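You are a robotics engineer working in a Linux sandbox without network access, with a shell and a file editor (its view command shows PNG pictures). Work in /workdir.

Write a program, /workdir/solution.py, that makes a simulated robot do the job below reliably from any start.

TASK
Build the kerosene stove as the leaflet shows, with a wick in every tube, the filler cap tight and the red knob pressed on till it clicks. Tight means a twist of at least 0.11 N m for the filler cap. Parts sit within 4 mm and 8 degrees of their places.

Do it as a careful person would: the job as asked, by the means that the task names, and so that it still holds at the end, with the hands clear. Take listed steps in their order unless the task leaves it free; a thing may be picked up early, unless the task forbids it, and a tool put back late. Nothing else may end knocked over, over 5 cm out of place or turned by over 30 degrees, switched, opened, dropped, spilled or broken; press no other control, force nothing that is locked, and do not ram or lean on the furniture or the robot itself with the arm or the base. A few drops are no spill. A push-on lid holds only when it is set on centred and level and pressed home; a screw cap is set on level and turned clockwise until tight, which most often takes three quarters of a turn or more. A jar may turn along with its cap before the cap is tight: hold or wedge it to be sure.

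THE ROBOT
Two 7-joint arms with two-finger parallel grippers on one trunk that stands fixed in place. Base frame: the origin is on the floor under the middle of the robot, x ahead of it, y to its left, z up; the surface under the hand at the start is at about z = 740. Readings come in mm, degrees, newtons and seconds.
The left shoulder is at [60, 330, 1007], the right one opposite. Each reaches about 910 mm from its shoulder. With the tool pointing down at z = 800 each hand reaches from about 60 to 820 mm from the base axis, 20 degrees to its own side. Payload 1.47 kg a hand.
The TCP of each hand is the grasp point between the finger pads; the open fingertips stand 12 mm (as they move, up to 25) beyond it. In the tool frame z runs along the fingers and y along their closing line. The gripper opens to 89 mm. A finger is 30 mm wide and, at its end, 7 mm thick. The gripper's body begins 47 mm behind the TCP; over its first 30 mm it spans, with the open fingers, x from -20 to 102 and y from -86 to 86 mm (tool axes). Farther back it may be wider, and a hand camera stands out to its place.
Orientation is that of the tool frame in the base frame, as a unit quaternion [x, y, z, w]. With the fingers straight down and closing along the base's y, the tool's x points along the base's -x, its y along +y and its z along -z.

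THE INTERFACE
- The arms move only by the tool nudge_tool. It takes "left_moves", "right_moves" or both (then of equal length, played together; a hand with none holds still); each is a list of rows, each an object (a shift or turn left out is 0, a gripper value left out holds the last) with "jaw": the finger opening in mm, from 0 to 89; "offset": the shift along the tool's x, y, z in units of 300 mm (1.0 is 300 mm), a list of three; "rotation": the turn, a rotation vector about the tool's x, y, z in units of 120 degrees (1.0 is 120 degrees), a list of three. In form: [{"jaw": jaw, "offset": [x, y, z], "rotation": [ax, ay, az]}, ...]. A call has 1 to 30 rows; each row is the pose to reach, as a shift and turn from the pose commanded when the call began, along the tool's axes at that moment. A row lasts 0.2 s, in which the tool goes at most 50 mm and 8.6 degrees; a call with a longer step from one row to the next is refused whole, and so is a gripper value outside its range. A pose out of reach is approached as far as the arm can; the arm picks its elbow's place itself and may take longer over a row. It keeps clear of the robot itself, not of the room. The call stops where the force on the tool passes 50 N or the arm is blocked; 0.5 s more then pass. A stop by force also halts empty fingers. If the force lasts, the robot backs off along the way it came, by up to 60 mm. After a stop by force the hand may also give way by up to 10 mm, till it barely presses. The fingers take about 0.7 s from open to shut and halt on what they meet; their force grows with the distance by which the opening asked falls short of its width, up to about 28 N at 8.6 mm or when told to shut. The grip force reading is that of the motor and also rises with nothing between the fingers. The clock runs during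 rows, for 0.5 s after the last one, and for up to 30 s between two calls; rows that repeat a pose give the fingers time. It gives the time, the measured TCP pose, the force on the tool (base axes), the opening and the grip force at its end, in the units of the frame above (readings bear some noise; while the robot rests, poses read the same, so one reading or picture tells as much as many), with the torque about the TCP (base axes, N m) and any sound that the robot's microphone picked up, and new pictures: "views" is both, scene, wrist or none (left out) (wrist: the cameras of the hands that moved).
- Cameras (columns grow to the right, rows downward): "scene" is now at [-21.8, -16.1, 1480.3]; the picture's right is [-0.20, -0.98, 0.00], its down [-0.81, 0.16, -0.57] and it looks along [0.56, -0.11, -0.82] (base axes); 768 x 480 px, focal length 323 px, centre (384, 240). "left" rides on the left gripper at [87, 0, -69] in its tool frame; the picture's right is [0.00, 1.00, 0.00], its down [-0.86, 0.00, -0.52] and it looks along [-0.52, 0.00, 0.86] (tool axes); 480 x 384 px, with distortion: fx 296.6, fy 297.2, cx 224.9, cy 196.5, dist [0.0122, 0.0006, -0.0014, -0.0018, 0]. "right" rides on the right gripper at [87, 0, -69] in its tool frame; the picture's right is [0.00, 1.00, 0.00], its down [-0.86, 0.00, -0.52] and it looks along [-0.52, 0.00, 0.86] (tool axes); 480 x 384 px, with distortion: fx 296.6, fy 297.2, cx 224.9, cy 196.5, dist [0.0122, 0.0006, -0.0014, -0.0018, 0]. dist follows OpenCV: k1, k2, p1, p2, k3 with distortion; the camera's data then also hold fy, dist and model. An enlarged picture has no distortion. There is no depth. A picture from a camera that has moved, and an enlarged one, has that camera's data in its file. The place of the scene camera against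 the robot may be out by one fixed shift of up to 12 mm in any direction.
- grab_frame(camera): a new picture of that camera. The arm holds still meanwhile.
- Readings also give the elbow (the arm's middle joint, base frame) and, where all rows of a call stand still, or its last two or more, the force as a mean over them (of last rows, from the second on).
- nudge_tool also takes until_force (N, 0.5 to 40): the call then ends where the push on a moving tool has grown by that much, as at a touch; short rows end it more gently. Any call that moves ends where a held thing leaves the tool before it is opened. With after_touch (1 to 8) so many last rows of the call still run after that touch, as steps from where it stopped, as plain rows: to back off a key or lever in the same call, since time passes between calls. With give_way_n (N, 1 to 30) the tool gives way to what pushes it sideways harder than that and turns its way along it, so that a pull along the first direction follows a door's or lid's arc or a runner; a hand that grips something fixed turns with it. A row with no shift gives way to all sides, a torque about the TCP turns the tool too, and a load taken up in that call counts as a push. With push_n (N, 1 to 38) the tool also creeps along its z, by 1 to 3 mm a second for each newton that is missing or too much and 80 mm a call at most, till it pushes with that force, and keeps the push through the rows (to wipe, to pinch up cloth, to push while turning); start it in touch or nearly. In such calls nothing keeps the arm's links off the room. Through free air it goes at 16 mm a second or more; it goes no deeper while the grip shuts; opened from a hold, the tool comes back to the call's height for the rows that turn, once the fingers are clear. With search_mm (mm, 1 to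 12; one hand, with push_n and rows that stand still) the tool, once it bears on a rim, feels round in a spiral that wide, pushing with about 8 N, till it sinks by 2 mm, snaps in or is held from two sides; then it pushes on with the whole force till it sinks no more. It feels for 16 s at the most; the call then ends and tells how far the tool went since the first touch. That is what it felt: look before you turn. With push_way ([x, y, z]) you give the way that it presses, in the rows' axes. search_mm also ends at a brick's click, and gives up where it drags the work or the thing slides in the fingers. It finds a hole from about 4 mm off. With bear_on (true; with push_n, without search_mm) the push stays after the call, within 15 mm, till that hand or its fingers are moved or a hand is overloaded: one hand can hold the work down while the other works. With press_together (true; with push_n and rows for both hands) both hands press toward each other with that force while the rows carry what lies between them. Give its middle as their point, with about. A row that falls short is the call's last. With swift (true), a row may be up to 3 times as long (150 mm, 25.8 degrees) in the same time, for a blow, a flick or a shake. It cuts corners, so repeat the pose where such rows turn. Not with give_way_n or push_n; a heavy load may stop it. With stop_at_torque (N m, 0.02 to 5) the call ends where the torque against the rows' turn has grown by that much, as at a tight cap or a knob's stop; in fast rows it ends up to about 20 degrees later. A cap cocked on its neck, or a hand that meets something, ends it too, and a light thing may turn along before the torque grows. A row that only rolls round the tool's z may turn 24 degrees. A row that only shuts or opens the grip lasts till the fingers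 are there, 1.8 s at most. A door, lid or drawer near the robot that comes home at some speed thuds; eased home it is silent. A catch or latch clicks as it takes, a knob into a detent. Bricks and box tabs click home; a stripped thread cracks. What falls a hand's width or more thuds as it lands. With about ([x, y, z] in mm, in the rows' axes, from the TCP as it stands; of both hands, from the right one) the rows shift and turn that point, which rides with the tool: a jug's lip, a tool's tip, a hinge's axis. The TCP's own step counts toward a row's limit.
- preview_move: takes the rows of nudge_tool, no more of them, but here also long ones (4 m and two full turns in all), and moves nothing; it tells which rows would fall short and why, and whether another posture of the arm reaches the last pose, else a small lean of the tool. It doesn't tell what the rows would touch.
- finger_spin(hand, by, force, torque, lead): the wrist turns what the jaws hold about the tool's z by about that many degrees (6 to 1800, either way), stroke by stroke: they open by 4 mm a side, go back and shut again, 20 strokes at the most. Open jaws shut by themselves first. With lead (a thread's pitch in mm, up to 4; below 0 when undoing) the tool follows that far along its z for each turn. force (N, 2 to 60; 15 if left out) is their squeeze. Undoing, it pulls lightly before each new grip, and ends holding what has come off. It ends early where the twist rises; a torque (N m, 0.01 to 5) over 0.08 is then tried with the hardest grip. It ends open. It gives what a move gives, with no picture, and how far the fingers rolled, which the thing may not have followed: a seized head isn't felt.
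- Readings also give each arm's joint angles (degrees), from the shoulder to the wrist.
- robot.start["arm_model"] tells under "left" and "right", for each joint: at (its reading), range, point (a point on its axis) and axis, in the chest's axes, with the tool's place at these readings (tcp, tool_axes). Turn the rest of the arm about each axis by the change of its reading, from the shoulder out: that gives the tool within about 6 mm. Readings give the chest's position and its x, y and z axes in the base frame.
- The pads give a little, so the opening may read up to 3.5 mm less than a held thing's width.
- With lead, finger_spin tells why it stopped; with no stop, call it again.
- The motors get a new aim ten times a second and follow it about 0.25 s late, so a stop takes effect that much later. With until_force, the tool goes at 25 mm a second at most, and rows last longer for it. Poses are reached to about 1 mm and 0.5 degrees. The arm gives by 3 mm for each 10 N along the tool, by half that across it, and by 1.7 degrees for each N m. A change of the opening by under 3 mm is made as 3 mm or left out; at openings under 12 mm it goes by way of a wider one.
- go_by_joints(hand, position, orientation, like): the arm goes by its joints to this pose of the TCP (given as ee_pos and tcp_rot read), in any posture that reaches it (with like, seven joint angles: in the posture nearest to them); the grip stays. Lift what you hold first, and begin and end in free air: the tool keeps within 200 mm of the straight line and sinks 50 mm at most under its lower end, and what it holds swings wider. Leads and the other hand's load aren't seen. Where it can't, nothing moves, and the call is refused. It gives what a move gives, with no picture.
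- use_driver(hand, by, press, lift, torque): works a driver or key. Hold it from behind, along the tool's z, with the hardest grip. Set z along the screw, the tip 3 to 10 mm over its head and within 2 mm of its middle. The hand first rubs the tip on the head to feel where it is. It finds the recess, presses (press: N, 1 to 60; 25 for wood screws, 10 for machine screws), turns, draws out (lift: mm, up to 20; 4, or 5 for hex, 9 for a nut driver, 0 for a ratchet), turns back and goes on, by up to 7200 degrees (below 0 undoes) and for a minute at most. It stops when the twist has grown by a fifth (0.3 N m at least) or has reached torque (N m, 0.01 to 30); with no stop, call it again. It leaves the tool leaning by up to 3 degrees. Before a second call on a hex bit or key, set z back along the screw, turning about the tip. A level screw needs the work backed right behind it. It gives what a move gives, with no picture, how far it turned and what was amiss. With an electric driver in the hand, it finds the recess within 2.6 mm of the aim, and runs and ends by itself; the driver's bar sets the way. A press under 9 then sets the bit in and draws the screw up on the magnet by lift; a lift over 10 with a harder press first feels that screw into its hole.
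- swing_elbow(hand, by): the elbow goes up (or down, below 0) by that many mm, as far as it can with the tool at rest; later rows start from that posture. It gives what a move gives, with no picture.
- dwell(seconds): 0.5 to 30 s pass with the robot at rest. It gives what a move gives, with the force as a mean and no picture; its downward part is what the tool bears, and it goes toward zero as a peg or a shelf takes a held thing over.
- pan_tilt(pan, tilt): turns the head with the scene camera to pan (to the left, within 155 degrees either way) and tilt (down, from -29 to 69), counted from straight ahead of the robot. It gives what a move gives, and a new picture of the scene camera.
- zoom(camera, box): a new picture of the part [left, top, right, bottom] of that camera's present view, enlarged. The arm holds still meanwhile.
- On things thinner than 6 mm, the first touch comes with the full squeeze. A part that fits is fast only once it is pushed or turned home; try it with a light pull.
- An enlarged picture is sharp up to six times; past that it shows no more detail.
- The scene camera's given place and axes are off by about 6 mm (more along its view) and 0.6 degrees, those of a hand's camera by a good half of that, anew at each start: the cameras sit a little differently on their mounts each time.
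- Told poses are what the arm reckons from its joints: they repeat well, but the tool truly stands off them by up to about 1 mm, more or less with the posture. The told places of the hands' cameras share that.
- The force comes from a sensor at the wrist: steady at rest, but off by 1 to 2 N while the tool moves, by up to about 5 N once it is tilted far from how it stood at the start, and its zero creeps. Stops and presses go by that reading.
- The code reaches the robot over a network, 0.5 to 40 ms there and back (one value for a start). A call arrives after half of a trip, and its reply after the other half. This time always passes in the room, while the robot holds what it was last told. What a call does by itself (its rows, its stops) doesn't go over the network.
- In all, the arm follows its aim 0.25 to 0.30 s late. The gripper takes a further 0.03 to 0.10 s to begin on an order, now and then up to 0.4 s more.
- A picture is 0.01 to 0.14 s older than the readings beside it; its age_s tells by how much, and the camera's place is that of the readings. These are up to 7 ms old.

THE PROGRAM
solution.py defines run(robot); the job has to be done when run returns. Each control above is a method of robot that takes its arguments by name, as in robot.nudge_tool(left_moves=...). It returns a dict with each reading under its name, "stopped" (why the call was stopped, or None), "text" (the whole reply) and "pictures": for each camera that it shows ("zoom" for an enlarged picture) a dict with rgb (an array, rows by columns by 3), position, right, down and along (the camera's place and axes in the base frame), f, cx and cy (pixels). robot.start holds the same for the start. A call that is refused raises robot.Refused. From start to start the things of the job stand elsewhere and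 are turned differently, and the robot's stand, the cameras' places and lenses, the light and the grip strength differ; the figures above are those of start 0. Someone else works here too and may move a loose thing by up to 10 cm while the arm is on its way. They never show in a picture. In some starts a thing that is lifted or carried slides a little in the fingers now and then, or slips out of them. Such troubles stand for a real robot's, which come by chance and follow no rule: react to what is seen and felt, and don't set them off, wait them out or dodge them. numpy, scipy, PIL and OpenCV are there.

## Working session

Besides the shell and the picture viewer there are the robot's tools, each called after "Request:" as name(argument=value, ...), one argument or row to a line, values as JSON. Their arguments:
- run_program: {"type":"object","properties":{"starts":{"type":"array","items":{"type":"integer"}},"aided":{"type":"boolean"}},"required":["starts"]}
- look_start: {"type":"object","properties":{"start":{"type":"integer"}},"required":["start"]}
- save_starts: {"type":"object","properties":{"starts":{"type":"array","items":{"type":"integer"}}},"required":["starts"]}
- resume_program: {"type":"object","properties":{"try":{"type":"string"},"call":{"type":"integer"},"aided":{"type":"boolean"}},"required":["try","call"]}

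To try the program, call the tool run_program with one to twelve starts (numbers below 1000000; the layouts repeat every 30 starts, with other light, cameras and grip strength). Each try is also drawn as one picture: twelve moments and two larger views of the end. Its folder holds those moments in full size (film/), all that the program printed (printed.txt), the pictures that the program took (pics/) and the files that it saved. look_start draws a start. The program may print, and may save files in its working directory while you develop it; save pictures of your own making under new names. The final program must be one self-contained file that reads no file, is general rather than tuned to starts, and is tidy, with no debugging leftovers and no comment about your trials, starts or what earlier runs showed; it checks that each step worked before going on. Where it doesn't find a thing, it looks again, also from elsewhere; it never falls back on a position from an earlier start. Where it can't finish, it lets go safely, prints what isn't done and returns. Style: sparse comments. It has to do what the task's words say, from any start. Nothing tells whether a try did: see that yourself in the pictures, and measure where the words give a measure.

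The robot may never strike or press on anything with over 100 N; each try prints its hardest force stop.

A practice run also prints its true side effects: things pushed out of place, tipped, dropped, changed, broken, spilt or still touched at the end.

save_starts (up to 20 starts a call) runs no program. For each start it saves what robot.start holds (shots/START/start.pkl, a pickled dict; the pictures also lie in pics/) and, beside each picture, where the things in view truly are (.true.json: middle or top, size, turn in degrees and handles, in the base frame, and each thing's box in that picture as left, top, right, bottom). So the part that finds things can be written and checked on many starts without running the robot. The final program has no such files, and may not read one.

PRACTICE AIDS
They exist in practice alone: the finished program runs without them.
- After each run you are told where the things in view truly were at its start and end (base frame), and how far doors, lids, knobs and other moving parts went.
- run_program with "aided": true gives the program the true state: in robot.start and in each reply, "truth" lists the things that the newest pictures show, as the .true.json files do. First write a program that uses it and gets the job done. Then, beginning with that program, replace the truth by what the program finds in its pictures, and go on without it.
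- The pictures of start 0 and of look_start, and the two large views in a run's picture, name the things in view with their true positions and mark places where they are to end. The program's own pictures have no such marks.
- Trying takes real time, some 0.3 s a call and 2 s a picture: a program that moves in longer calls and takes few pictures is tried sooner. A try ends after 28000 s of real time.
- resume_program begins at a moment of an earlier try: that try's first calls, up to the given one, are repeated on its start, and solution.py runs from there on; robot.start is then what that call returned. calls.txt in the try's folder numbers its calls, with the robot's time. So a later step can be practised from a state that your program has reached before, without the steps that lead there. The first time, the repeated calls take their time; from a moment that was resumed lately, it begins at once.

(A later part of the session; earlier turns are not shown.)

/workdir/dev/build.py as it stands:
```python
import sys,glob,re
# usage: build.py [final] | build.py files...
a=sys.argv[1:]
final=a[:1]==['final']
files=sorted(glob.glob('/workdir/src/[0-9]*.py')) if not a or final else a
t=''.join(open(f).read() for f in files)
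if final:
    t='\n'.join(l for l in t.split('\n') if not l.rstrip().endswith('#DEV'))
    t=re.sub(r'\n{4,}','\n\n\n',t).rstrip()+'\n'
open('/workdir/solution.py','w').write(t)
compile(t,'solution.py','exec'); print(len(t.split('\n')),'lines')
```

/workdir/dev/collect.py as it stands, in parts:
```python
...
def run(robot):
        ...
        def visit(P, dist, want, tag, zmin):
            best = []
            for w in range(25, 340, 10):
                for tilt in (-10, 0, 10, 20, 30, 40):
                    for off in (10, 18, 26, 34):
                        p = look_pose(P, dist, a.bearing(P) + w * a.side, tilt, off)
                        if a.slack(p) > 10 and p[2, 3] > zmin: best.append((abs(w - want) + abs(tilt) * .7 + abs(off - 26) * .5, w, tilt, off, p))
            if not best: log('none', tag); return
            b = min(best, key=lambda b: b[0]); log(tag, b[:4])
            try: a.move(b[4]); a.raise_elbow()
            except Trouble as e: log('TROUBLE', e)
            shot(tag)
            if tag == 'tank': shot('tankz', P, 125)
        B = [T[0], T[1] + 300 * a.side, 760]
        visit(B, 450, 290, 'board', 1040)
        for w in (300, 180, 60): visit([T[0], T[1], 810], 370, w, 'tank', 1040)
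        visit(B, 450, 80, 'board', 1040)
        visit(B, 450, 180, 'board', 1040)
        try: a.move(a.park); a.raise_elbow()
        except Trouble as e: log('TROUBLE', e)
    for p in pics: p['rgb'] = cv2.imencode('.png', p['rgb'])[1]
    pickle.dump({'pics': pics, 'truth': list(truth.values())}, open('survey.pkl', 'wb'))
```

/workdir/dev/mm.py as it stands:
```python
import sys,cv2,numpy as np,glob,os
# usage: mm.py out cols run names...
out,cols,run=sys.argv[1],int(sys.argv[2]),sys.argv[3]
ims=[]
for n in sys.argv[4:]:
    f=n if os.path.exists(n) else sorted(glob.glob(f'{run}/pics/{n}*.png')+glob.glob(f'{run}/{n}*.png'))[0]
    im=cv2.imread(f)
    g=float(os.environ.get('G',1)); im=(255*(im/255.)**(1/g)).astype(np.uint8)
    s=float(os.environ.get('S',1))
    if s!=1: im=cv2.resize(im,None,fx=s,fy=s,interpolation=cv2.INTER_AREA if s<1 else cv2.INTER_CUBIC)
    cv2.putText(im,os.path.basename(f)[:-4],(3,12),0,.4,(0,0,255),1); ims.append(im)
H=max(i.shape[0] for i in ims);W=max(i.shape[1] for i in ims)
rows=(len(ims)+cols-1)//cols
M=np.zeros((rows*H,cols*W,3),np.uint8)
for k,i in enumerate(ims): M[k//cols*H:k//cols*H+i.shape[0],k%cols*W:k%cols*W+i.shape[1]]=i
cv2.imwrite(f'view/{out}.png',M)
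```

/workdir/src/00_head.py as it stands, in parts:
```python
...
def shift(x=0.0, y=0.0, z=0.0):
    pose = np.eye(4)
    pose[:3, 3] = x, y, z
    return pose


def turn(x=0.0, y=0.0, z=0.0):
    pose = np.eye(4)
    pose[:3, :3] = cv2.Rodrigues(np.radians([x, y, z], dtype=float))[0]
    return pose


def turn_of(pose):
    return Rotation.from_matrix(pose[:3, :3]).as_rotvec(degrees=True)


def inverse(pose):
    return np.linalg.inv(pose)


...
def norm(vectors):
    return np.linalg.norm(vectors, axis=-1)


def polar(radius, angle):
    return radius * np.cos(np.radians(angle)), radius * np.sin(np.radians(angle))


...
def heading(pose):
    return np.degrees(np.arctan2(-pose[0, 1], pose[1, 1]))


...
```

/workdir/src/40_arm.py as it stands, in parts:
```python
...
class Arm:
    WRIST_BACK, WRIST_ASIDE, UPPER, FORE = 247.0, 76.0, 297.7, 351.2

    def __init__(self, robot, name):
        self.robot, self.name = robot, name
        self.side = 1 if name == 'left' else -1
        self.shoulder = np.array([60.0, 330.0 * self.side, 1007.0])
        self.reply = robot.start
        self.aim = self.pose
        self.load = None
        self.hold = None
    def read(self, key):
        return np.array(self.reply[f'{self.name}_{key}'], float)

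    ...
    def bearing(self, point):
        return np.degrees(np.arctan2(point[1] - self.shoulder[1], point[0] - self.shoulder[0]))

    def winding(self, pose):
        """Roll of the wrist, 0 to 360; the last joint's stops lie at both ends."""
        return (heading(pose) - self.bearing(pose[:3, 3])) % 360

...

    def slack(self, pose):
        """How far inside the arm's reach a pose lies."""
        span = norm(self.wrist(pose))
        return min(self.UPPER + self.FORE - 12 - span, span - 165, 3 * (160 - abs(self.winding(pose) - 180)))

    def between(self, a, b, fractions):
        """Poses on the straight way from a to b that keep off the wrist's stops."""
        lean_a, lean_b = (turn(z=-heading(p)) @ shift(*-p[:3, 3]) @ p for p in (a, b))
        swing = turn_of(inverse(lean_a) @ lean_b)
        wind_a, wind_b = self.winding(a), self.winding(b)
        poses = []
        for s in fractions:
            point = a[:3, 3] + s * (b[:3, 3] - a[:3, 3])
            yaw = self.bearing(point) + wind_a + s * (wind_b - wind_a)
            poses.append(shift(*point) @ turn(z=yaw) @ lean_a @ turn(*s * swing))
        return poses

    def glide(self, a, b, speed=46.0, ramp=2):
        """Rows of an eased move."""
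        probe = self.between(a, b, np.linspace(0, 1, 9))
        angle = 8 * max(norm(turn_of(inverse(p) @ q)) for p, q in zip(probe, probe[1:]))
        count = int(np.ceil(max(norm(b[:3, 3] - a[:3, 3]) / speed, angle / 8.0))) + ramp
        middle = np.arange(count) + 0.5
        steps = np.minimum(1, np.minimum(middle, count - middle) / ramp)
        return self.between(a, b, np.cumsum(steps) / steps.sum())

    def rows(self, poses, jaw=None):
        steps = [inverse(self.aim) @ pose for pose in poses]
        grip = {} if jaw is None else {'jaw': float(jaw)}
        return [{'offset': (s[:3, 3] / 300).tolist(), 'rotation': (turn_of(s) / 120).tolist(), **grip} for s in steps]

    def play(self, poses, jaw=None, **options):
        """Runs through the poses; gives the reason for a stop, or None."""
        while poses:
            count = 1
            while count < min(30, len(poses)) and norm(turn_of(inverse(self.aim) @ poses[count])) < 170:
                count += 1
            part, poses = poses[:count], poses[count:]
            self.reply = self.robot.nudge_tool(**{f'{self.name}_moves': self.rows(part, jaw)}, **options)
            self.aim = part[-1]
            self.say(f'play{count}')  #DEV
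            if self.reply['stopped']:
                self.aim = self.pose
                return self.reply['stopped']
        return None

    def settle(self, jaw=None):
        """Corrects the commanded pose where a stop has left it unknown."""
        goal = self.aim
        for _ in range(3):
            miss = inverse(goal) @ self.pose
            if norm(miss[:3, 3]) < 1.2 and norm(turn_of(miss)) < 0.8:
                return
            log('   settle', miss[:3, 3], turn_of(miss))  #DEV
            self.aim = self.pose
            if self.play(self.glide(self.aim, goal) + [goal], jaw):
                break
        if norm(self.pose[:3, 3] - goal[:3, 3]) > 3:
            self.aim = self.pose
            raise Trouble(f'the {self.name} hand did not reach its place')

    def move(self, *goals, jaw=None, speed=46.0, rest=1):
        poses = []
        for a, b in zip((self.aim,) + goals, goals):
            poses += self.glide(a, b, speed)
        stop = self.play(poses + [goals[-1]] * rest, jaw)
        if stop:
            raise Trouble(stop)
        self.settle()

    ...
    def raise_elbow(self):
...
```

```bash
cd /workdir; cut -c1-220 runs/010_start14/log.txt | head -60; grep -v 'play\|^board\|^tank' runs/010_start9/log.txt | cut -c1-220; python3 dev/mm.py a 4 runs/010_start14 $(ls runs/010_start14/pics/*.png | tail -20| head -12)
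```

```text
    park t 5.4 l [330.1, 369.8, 1149.8] y-90 l0 F [0.2, 0.1, -0.2] Tz 0.0 w 88.8 q [-10, -36, 0, 118, 0, 98, 80] 
    park t 10.5 r [330.1, -369.7, 1149.9] y90 l0 F [0.0, -0.3, -0.3] Tz 0.01 w 88.8 q [-10, -36, 1, 118, 0, 97, 80] 
board (5.0, 285, 0, 26)
    play6 t 12.7 l [384.5, 456.0, 1095.7] y-72 l0 F [0.5, 0.2, 0.0] Tz 0.0 w 88.8 q [-17, -25, -3, 120, -1, 84, 88] 
   settle [ 1.21  0.31 -0.24] [-0.16 -0.03 -0.2 ]
    play4 t 14.1 l [384.6, 454.2, 1095.7] y-72 l0 F [0.5, 0.3, 0.1] Tz 0.0 w 88.8 q [-17, -25, -3, 120, -1, 84, 88] 
tank (5.0, 295, 0, 26)
    play11 t 17.1 l [435.2, 121.9, 1073.0] y-103 l0 F [0.2, 0.6, 0.4] Tz 0.0 w 88.8 q [1, -10, 25, 109, 4, 80, 102] 
   settle [-1.5  -0.33  0.55] [0.11 0.23 0.03]
    play4 t 18.5 l [436.3, 123.6, 1073.7] y-103 l0 F [0.1, 0.4, 0.3] Tz 0.0 w 88.8 q [0, -10, 25, 109, 4, 80, 101] 
tank (5.0, 175, 0, 26)
    play19 t 23.0 l [474.6, -0.5, 1073.6] y137 l0 F [0.7, 0.4, -0.3] Tz 0.0 w 88.8 q [10, 11, 31, 86, -6, 83, 0] 
tank (5.0, 55, 0, 26)
    play19 t 27.6 l [346.8, 29.0, 1073.6] y17 l0 F [0.4, 0.2, -0.1] Tz 0.0 w 88.8 q [13, -14, 28, 112, 6, 80, -122] 
board (5.0, 75, 0, 26)
    play12 t 30.8 l [396.8, 243.1, 1095.2] y78 l0 F [0.4, 0.3, 0.0] Tz 0.0 w 88.8 q [-4, -26, 14, 120, 6, 85, -94] 
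board (5.0, 175, 0, 26)
    play17 t 34.9 l [529.8, 347.2, 1095.3] y178 l0 F [0.3, 0.5, 0.0] Tz 0.0 w 88.8 q [-20, -1, 17, 97, 0, 84, -4] 
    play15 t 38.6 l [329.6, 370.7, 1149.2] y-90 l0 F [0.5, 0.5, -0.3] Tz 0.0 w 88.8 q [-38, -39, 17, 118, 11, 99, 66] 
board (5.0, 285, 0, 26)
    play6 t 40.5 r [413.7, -360.2, 1095.1] y88 l0 F [0.0, 0.1, -0.3] Tz 0.01 w 88.8 q [-10, -23, 4, 118, 1, 84, 85] 
tank (5.0, 295, 0, 26)
    play11 t 43.4 r [446.2, -19.8, 1071.8] y111 l0 F [0.2, 0.3, -0.1] Tz 0.0 w 88.8 q [8, 3, 32, 95, -2, 81, 109] 
   settle [-0.29  0.44  1.75] [0.03 0.25 0.18]
    play4 t 44.8 r [447.3, -20.2, 1073.9] y112 l0 F [0.2, 0.1, -0.3] Tz 0.0 w 88.8 q [7, 4, 32, 95, -1, 81, 108] 
tank (5.0, 175, 0, 26)
    play19 t 49.4 r [465.3, 108.2, 1073.7] y-128 l0 F [0.2, 0.1, -0.2] Tz 0.0 w 88.8 q [20, 32, 43, 62, -21, 92, 6] 
tank (5.0, 55, 0, 26)
    play19 t 54.0 r [344.3, 59.6, 1074.8] y-8 l0 F [-0.2, -0.2, -0.2] Tz 0.0 w 88.8 q [-27, 6, 85, 98, -6, 81, -112] 
   settle [ 0.1  -1.38 -1.25] [ 0.03  0.34 -0.11]
    play4 t 55.4 r [345.3, 60.8, 1073.6] y-8 l0 F [0.1, 0.2, -0.4] Tz 0.0 w 88.8 q [-27, 6, 85, 98, -6, 80, -112] 
board (5.0, 75, 0, 26)
    play11 t 58.4 r [369.0, -152.1, 1095.7] y-62 l0 F [-0.2, 0.3, -0.3] Tz 0.0 w 88.8 q [-85, 38, 135, 117, -25, 92, -61] 
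    elbow 37 t 59.8 r [368.9, -151.7, 1095.5] y-62 l0 F [-0.1, 0.3, -0.3] Tz 0.0 w 88.8 q [-121, 25, 157, 118, -9, 85, -78] 
board (5.0, 175, 0, 26)
    play17 t 63.9 r [525.0, -216.1, 1095.3] y-163 l0 F [-0.3, 0.3, -0.3] Tz 0.0 w 88.8 q [-128, 0, 141, 95, 0, 84, -4] 
    play19 t 68.4 r [330.6, -369.5, 1149.2] y90 l0 F [-0.1, 0.1, -0.2] Tz 0.0 w 88.8 q [-141, 43, 154, 117, -17, 102, 105] 
    park t 5.5 l [330.1, 370.2, 1149.9] y-90 l0 F [-0.1, 0.0, -0.2] Tz 0.0 w 88.8 q [-10, -36, 1, 118, 0, 98, 80] 
    park t 10.7 r [329.6, -370.5, 1150.2] y90 l0 F [-0.2, -0.3, 0.1] Tz 0.0 w 88.8 q [-10, -36, 1, 118, 0, 97, 80] 
   settle [-0.62  0.06 -1.73] [-0.54  0.22  0.19]
   settle [-23.81 -64.18  15.68] [  15.19  -15.94 -116.22]
   settle [-25.33 -61.17  15.88] [  15.28  -15.73 -110.82]
   settle [-26.71 -59.4   14.94] [  15.54  -15.76 -108.53]
TROUBLE the left hand did not reach its place
   settle [-93.51  99.38  13.03] [ 16.5    1.99 145.73]
   settle [-88.35  97.44  13.34] [ 17.63   1.57 154.29]
   settle [-82.29  93.86  14.2 ] [ 20.1   -0.18 167.38]
TROUBLE the left hand did not reach its place
   settle [-0.12 -0.56 -1.49] [ 0.25  0.06 -0.11]
   settle [0.43 0.99 1.05] [ 0.22 -0.05  0.  ]
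   settle [ 1.8 -0.2 -1.4] [-0.08 -0.08  0.08]
   settle [-1.28  0.06  1.17] [-0.15 -0.38  0.13]
   settle [0.88 1.07 0.95] [ 0.04  0.12 -0.37]
   settle [-33.3   46.15  13.08] [-16.94 -14.78 115.35]
   settle [-33.83  43.15  12.14] [-17.14 -14.5  110.74]
   settle [-34.62  41.7   11.43] [-17.19 -14.61 106.08]
TROUBLE the right hand did not reach its place
   settle [-56.71 -81.78   6.23] [ -15.64    2.17 -154.43]
   settle [-51.33 -77.44   6.61] [ -17.99   -0.12 -170.98]
   settle [-47.34 -76.33   8.03] [ 19.29   0.9  177.01]
TROUBLE the right hand did not reach its place
```

```bash
cd /workdir; cut -c1-260 runs/010_start9/log.txt | head -30; grep -n -i -A12 'fall' runs/010_start9/calls.txt | head -30
```

```text
    park t 5.5 l [330.1, 370.2, 1149.9] y-90 l0 F [-0.1, 0.0, -0.2] Tz 0.0 w 88.8 q [-10, -36, 1, 118, 0, 98, 80] 
    park t 10.7 r [329.6, -370.5, 1150.2] y90 l0 F [-0.2, -0.3, 0.1] Tz 0.0 w 88.8 q [-10, -36, 1, 118, 0, 97, 80] 
board (9.0, 295, 0, 34)
    play11 t 14.0 l [657.8, 462.5, 1065.8] y-67 l1 F [-0.1, 0.2, -0.2] Tz 0.0 w 88.8 q [-13, 29, 1, 60, 0, 89, 101] 
   settle [-0.62  0.06 -1.73] [-0.54  0.22  0.19]
    play4 t 15.4 l [658.0, 463.5, 1063.8] y-67 l0 F [0.1, 0.0, -0.1] Tz -0.01 w 88.8 q [-13, 30, 1, 58, 0, 90, 101] 
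tank (22.0, 315, -10, 26)
    play11 t 18.4 l [683.5, 124.9, 1057.6] y-70 l10 F [0.1, 0.1, 0.1] Tz -0.01 w 88.8 q [10, 36, 8, 53, 3, 85, 126] 
tank (23.0, 175, 20, 18)
    play21 t 20.1 l [679.9, 112.1, 1062.3] y-94 l5 F [-0.3, -0.1, 0.0] Tz 0.0 w 88.8 q [15, 53, 9, 21, -2, 104, 106] ['left hand out of reach, approached as far as the arm can: row 5 (row 5: the arm is stretched; short by 5.0 mm and 7.0 degrees)']
   settle [-23.81 -64.18  15.68] [  15.19  -15.94 -116.22]
    play18 t 21.1 l [677.2, 110.2, 1061.6] y-99 l4 F [-0.1, 0.1, -0.1] Tz 0.0 w 88.8 q [16, 53, 9, 20, -3, 104, 101] ['left hand out of reach, approached as far as the arm can: row 2 (row 2: the arm is stretched; short by 3.0 mm and 3.0 degrees)']
   settle [-25.33 -61.17  15.88] [  15.28  -15.73 -110.82]
    play18 t 22.1 l [674.9, 109.5, 1062.0] y-102 l4 F [0.1, -0.2, -0.1] Tz 0.0 w 88.8 q [16, 49, 7, 27, -2, 102, 99] ['left hand out of reach, approached as far as the arm can: row 2 (row 2: the arm is stretched; short by 4.0 mm and 5.0 degrees)']
   settle [-26.71 -59.4   14.94] [  15.54  -15.76 -108.53]
    play17 t 23.2 l [673.4, 106.8, 1061.0] y-106 l3 F [0.2, 0.1, 0.0] Tz -0.01 w 88.8 q [17, 54, 7, 19, -3, 106, 94] ['left hand out of reach, approached as far as the arm can: row 2 (row 2: the arm is stretched; short by 3.0 mm and 3.0 degrees)']
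TROUBLE the left hand did not reach its place
tank (22.0, 45, -10, 26)
    play22 t 24.9 l [666.2, 96.5, 1060.5] y-126 l3 F [0.0, 0.2, -0.2] Tz -0.01 w 88.8 q [18, 50, 7, 25, -2, 103, 76] ['left hand out of reach, approached as far as the arm can: row 4 (row 4: the arm is stretched; short by 3.0 mm and 4.0 degrees)']
    play11 t 25.7 l [666.0, 97.3, 1059.9] y-127 l3 F [-0.1, 0.0, -0.2] Tz 0.01 w 88.8 q [17, 50, 7, 26, -2, 103, 74] ['left hand out of reach, approached as far as the arm can: row 1 (row 1: the arm is stretched; short by 5.0 mm and 6.0 degrees)']
   settle [-93.51  99.38  13.03] [ 16.5    1.99 145.73]
    play22 t 26.9 l [662.8, 93.1, 1059.1] y-135 l3 F [0.0, 0.1, 0.2] Tz -0.01 w 88.8 q [18, 52, 7, 23, -3, 105, 67] ['left hand out of reach, approached as far as the arm can: row 3 (row 3: the arm is stretched; short by 5.0 mm and 8.0 degrees)']
    play8 t 27.8 l [661.9, 93.8, 1058.7] y-136 l3 F [0.1, 0.1, 0.2] Tz 0.0 w 88.8 q [18, 50, 7, 26, -2, 104, 66] ['left hand out of reach, approached as far as the arm can: row 1 (row 1: the arm is stretched; short by 5.0 mm and 7.0 degrees)']
   settle [-88.35  97.44  13.34] [ 17.63   1.57 154.29]
    play22 t 29.0 l [657.4, 87.6, 1057.9] y-148 l4 F [0.3, 0.2, -0.5] Tz 0.0 w 88.8 q [18, 51, 7, 25, -2, 105, 55] ['left hand out of reach, approached as far as the arm can: row 3 (row 3: the arm is stretched; short by 3.0 mm and 4.0 degrees)']
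    play7 t 29.8 l [657.6, 88.5, 1056.8] y-149 l4 F [-0.2, 0.0, 0.1] Tz 0.01 w 88.8 q [18, 51, 7, 25, -2, 105, 53] ['left hand out of reach, approached as far as the arm can: row 1 (row 1: the arm is stretched; short by 5.0 mm and 6.0 degrees)']
   settle [-82.29  93.86  14.2 ] [ 20.1   -0.18 167.38]
    play22 t 31.0 l [652.8, 84.1, 1055.4] y-158 l4 F [-0.1, 0.0, -0.1] Tz -0.01 w 88.8 q [19, 55, 7, 18, -3, 109, 45] ['left hand out of reach, approached as far as the arm can: row 3 (row 3: the arm is stretched; short by 5.0 mm and 7.0 degrees)']
    play5 t 31.8 l [652.1, 84.9, 1055.4] y-161 l4 F [-0.3, 0.3, 0.1] Tz 0.0 w 88.8 q [20, 56, 7, 15, -3, 110, 42] ['left hand out of reach, approached as far as the arm can: row 1 (row 1: the arm is stretched; short by 5.0 mm and 6.0 degrees)']
TROUBLE the left hand did not reach its place
```

View /workdir/view/a.png

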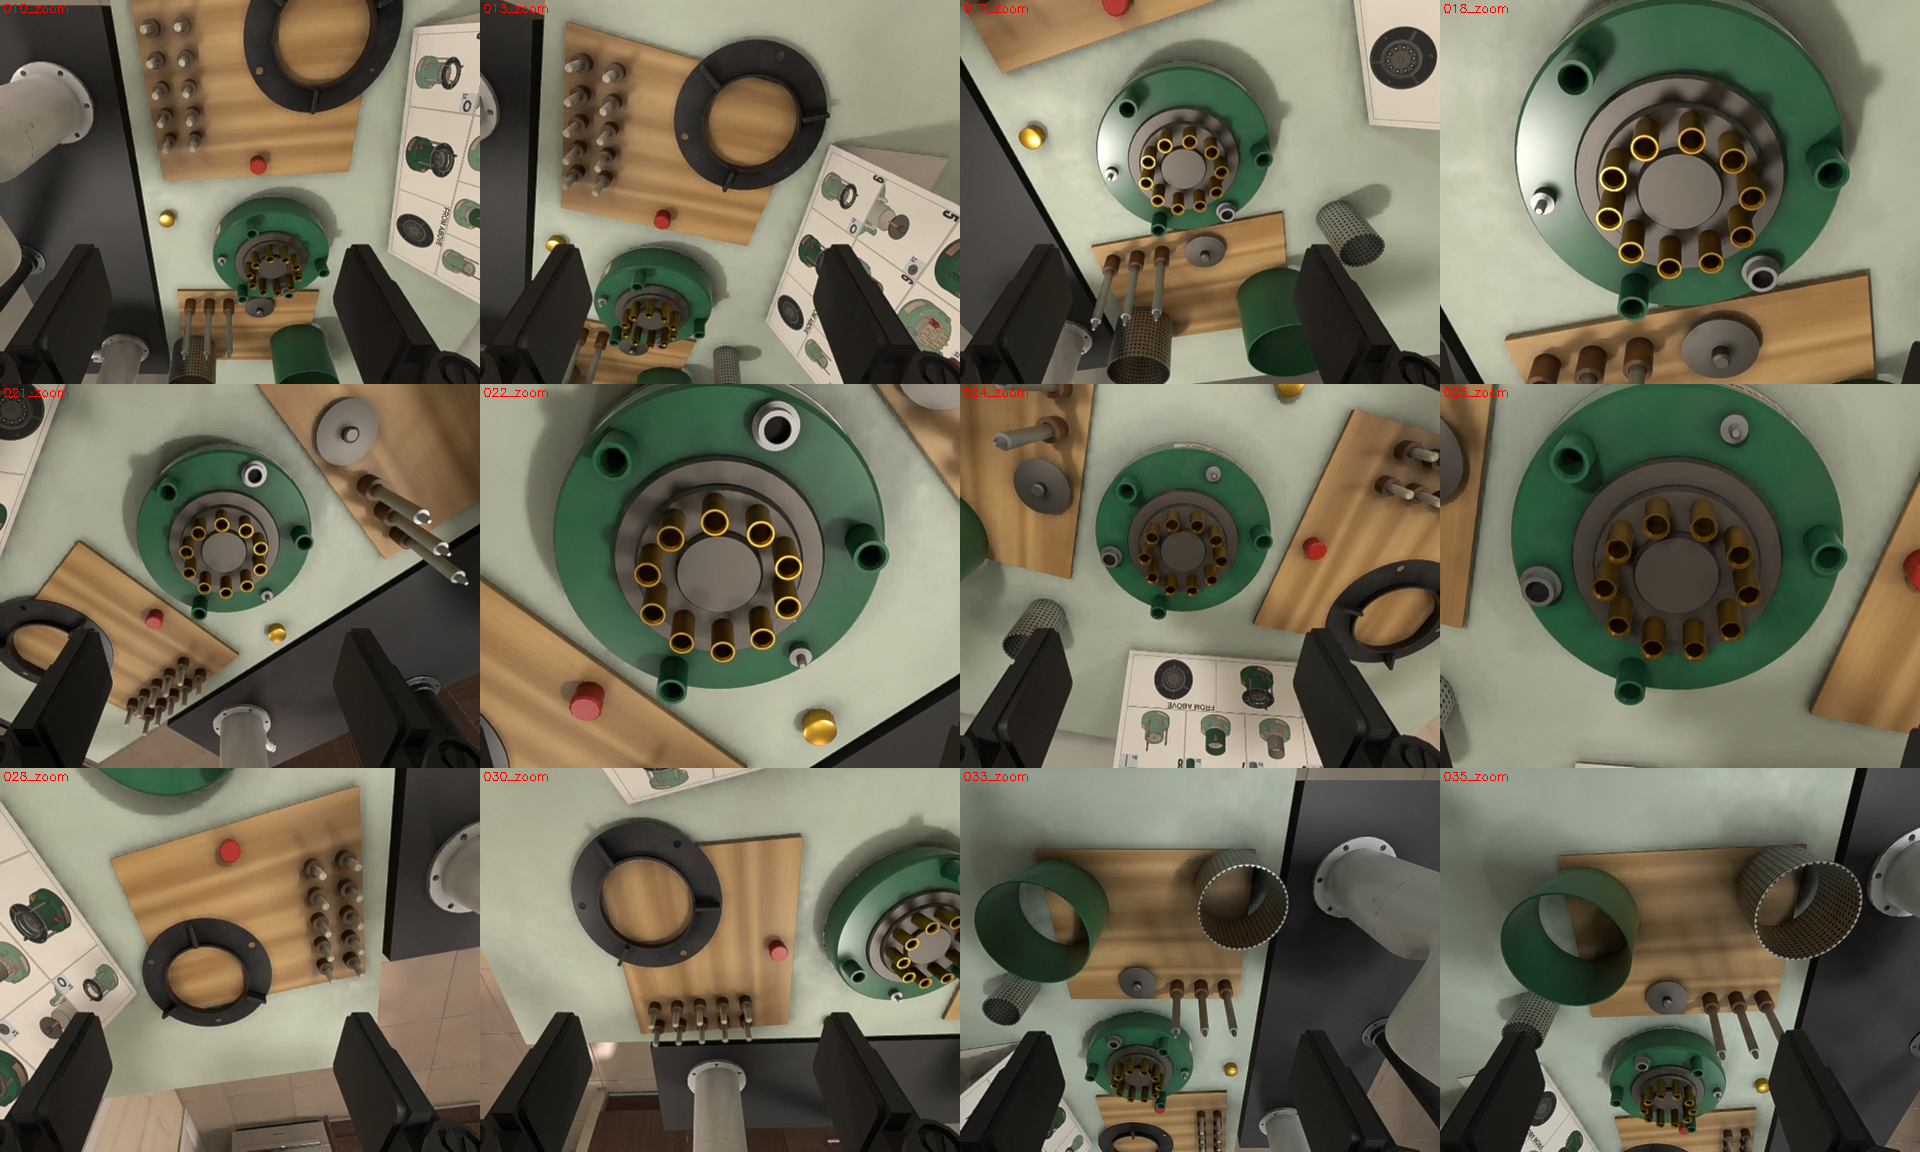

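```bash
cd /workdir; python3 - <<'EOF'
t=open('src/40_arm.py').read()
a=t.index('    def slack(self'); b=t.index('    def rows(self')
t=t[:a]+'''    def slack(self, pose):
        """How far inside the arm's reach a pose lies."""
        span = norm(self.wrist(pose))
        return min(self.FAR - span, span - self.NEAR, 3 * (160 - abs(self.winding(pose) - 180)))

    def within_reach(self, pose):
        for _ in range(4):
            wrist = self.wrist(pose)
            excess = norm(wrist) - np.clip(norm(wrist), self.NEAR, self.FAR)
            if not excess:
                break
            pose = shift(*polar(-excess, self.bearing(pose[:3, 3]))) @ pose
        return pose

    def between(self, a, b, fractions):
        """Poses on the way from a to b that keep within reach and off the wrist's stops."""
        lean_a, lean_b = (turn(z=-heading(p)) @ shift(*-p[:3, 3]) @ p for p in (a, b))
        swing = turn_of(inverse(lean_a) @ lean_b)
        wind_a, wind_b = self.winding(a), self.winding(b)
        poses = []
        for s in fractions:
            point = a[:3, 3] + s * (b[:3, 3] - a[:3, 3])
            yaw = self.bearing(point) + wind_a + s * (wind_b - wind_a)
            pose = shift(*point) @ turn(z=yaw) @ lean_a @ turn(*s * swing)
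            poses.append(self.within_reach(pose) if 0.001 < s < 0.999 else pose)
        return poses

    def glide(self, a, b, speed=45.0, ramp=2):
        """Rows of an eased move."""
        marks = np.linspace(0, 1, 25)
        probe = self.between(a, b, marks)
        cost = np.cumsum([0] + [max(norm(q[:3, 3] - p[:3, 3]) / speed, norm(turn_of(inverse(p) @ q)) / 7.8, 1e-6)
                                for p, q in zip(probe, probe[1:])])
        count = int(np.ceil(cost[-1])) + ramp
        middle = np.arange(count) + 0.5
        steps = np.minimum(1, np.minimum(middle, count - middle) / max(ramp, 0.5))
        return self.between(a, b, np.interp(np.cumsum(steps) / steps.sum() * cost[-1], cost, marks))

'''+t[b:]
t=t.replace("WRIST_BACK, WRIST_ASIDE, UPPER, FORE = 247.0, 76.0, 297.7, 351.2","WRIST_BACK, WRIST_ASIDE, UPPER, FORE = 247.0, 76.0, 297.7, 351.2\n    NEAR, FAR = 160.0, 636.0")
t=t.replace('''            if self.reply['stopped']:
                self.aim = self.pose
                return self.reply['stopped']
''','''            stop = self.reply['stopped'] or ('out of reach' if 'out of reach' in self.reply['text'] else None)
            if stop:
                self.aim = self.pose
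                return stop
''').replace("< 1.2 and norm(turn_of(miss)) < 0.8","< 1.5 and norm(turn_of(miss)) < 0.8").replace("speed=46.0, rest=1","speed=45.0, rest=2")
open('src/40_arm.py','w').write(t)
t=open('dev/collect.py').read()
t=t.replace("for w in (300, 180, 60)","for w in (290, 180, 70)").replace("        visit(B, 450, 180, 'board', 1040)\n","").replace("        visit(B, 450, 290, 'board', 1040)\n","        visit(B, 450, 230, 'board', 1040)\n").replace('; a.raise_elbow()\n            except','\n            except')
open('dev/collect.py','w').write(t)
EOF
python3 dev/build.py src/00_head.py src/40_arm.py dev/collect.py
```

```text
276 lines
```

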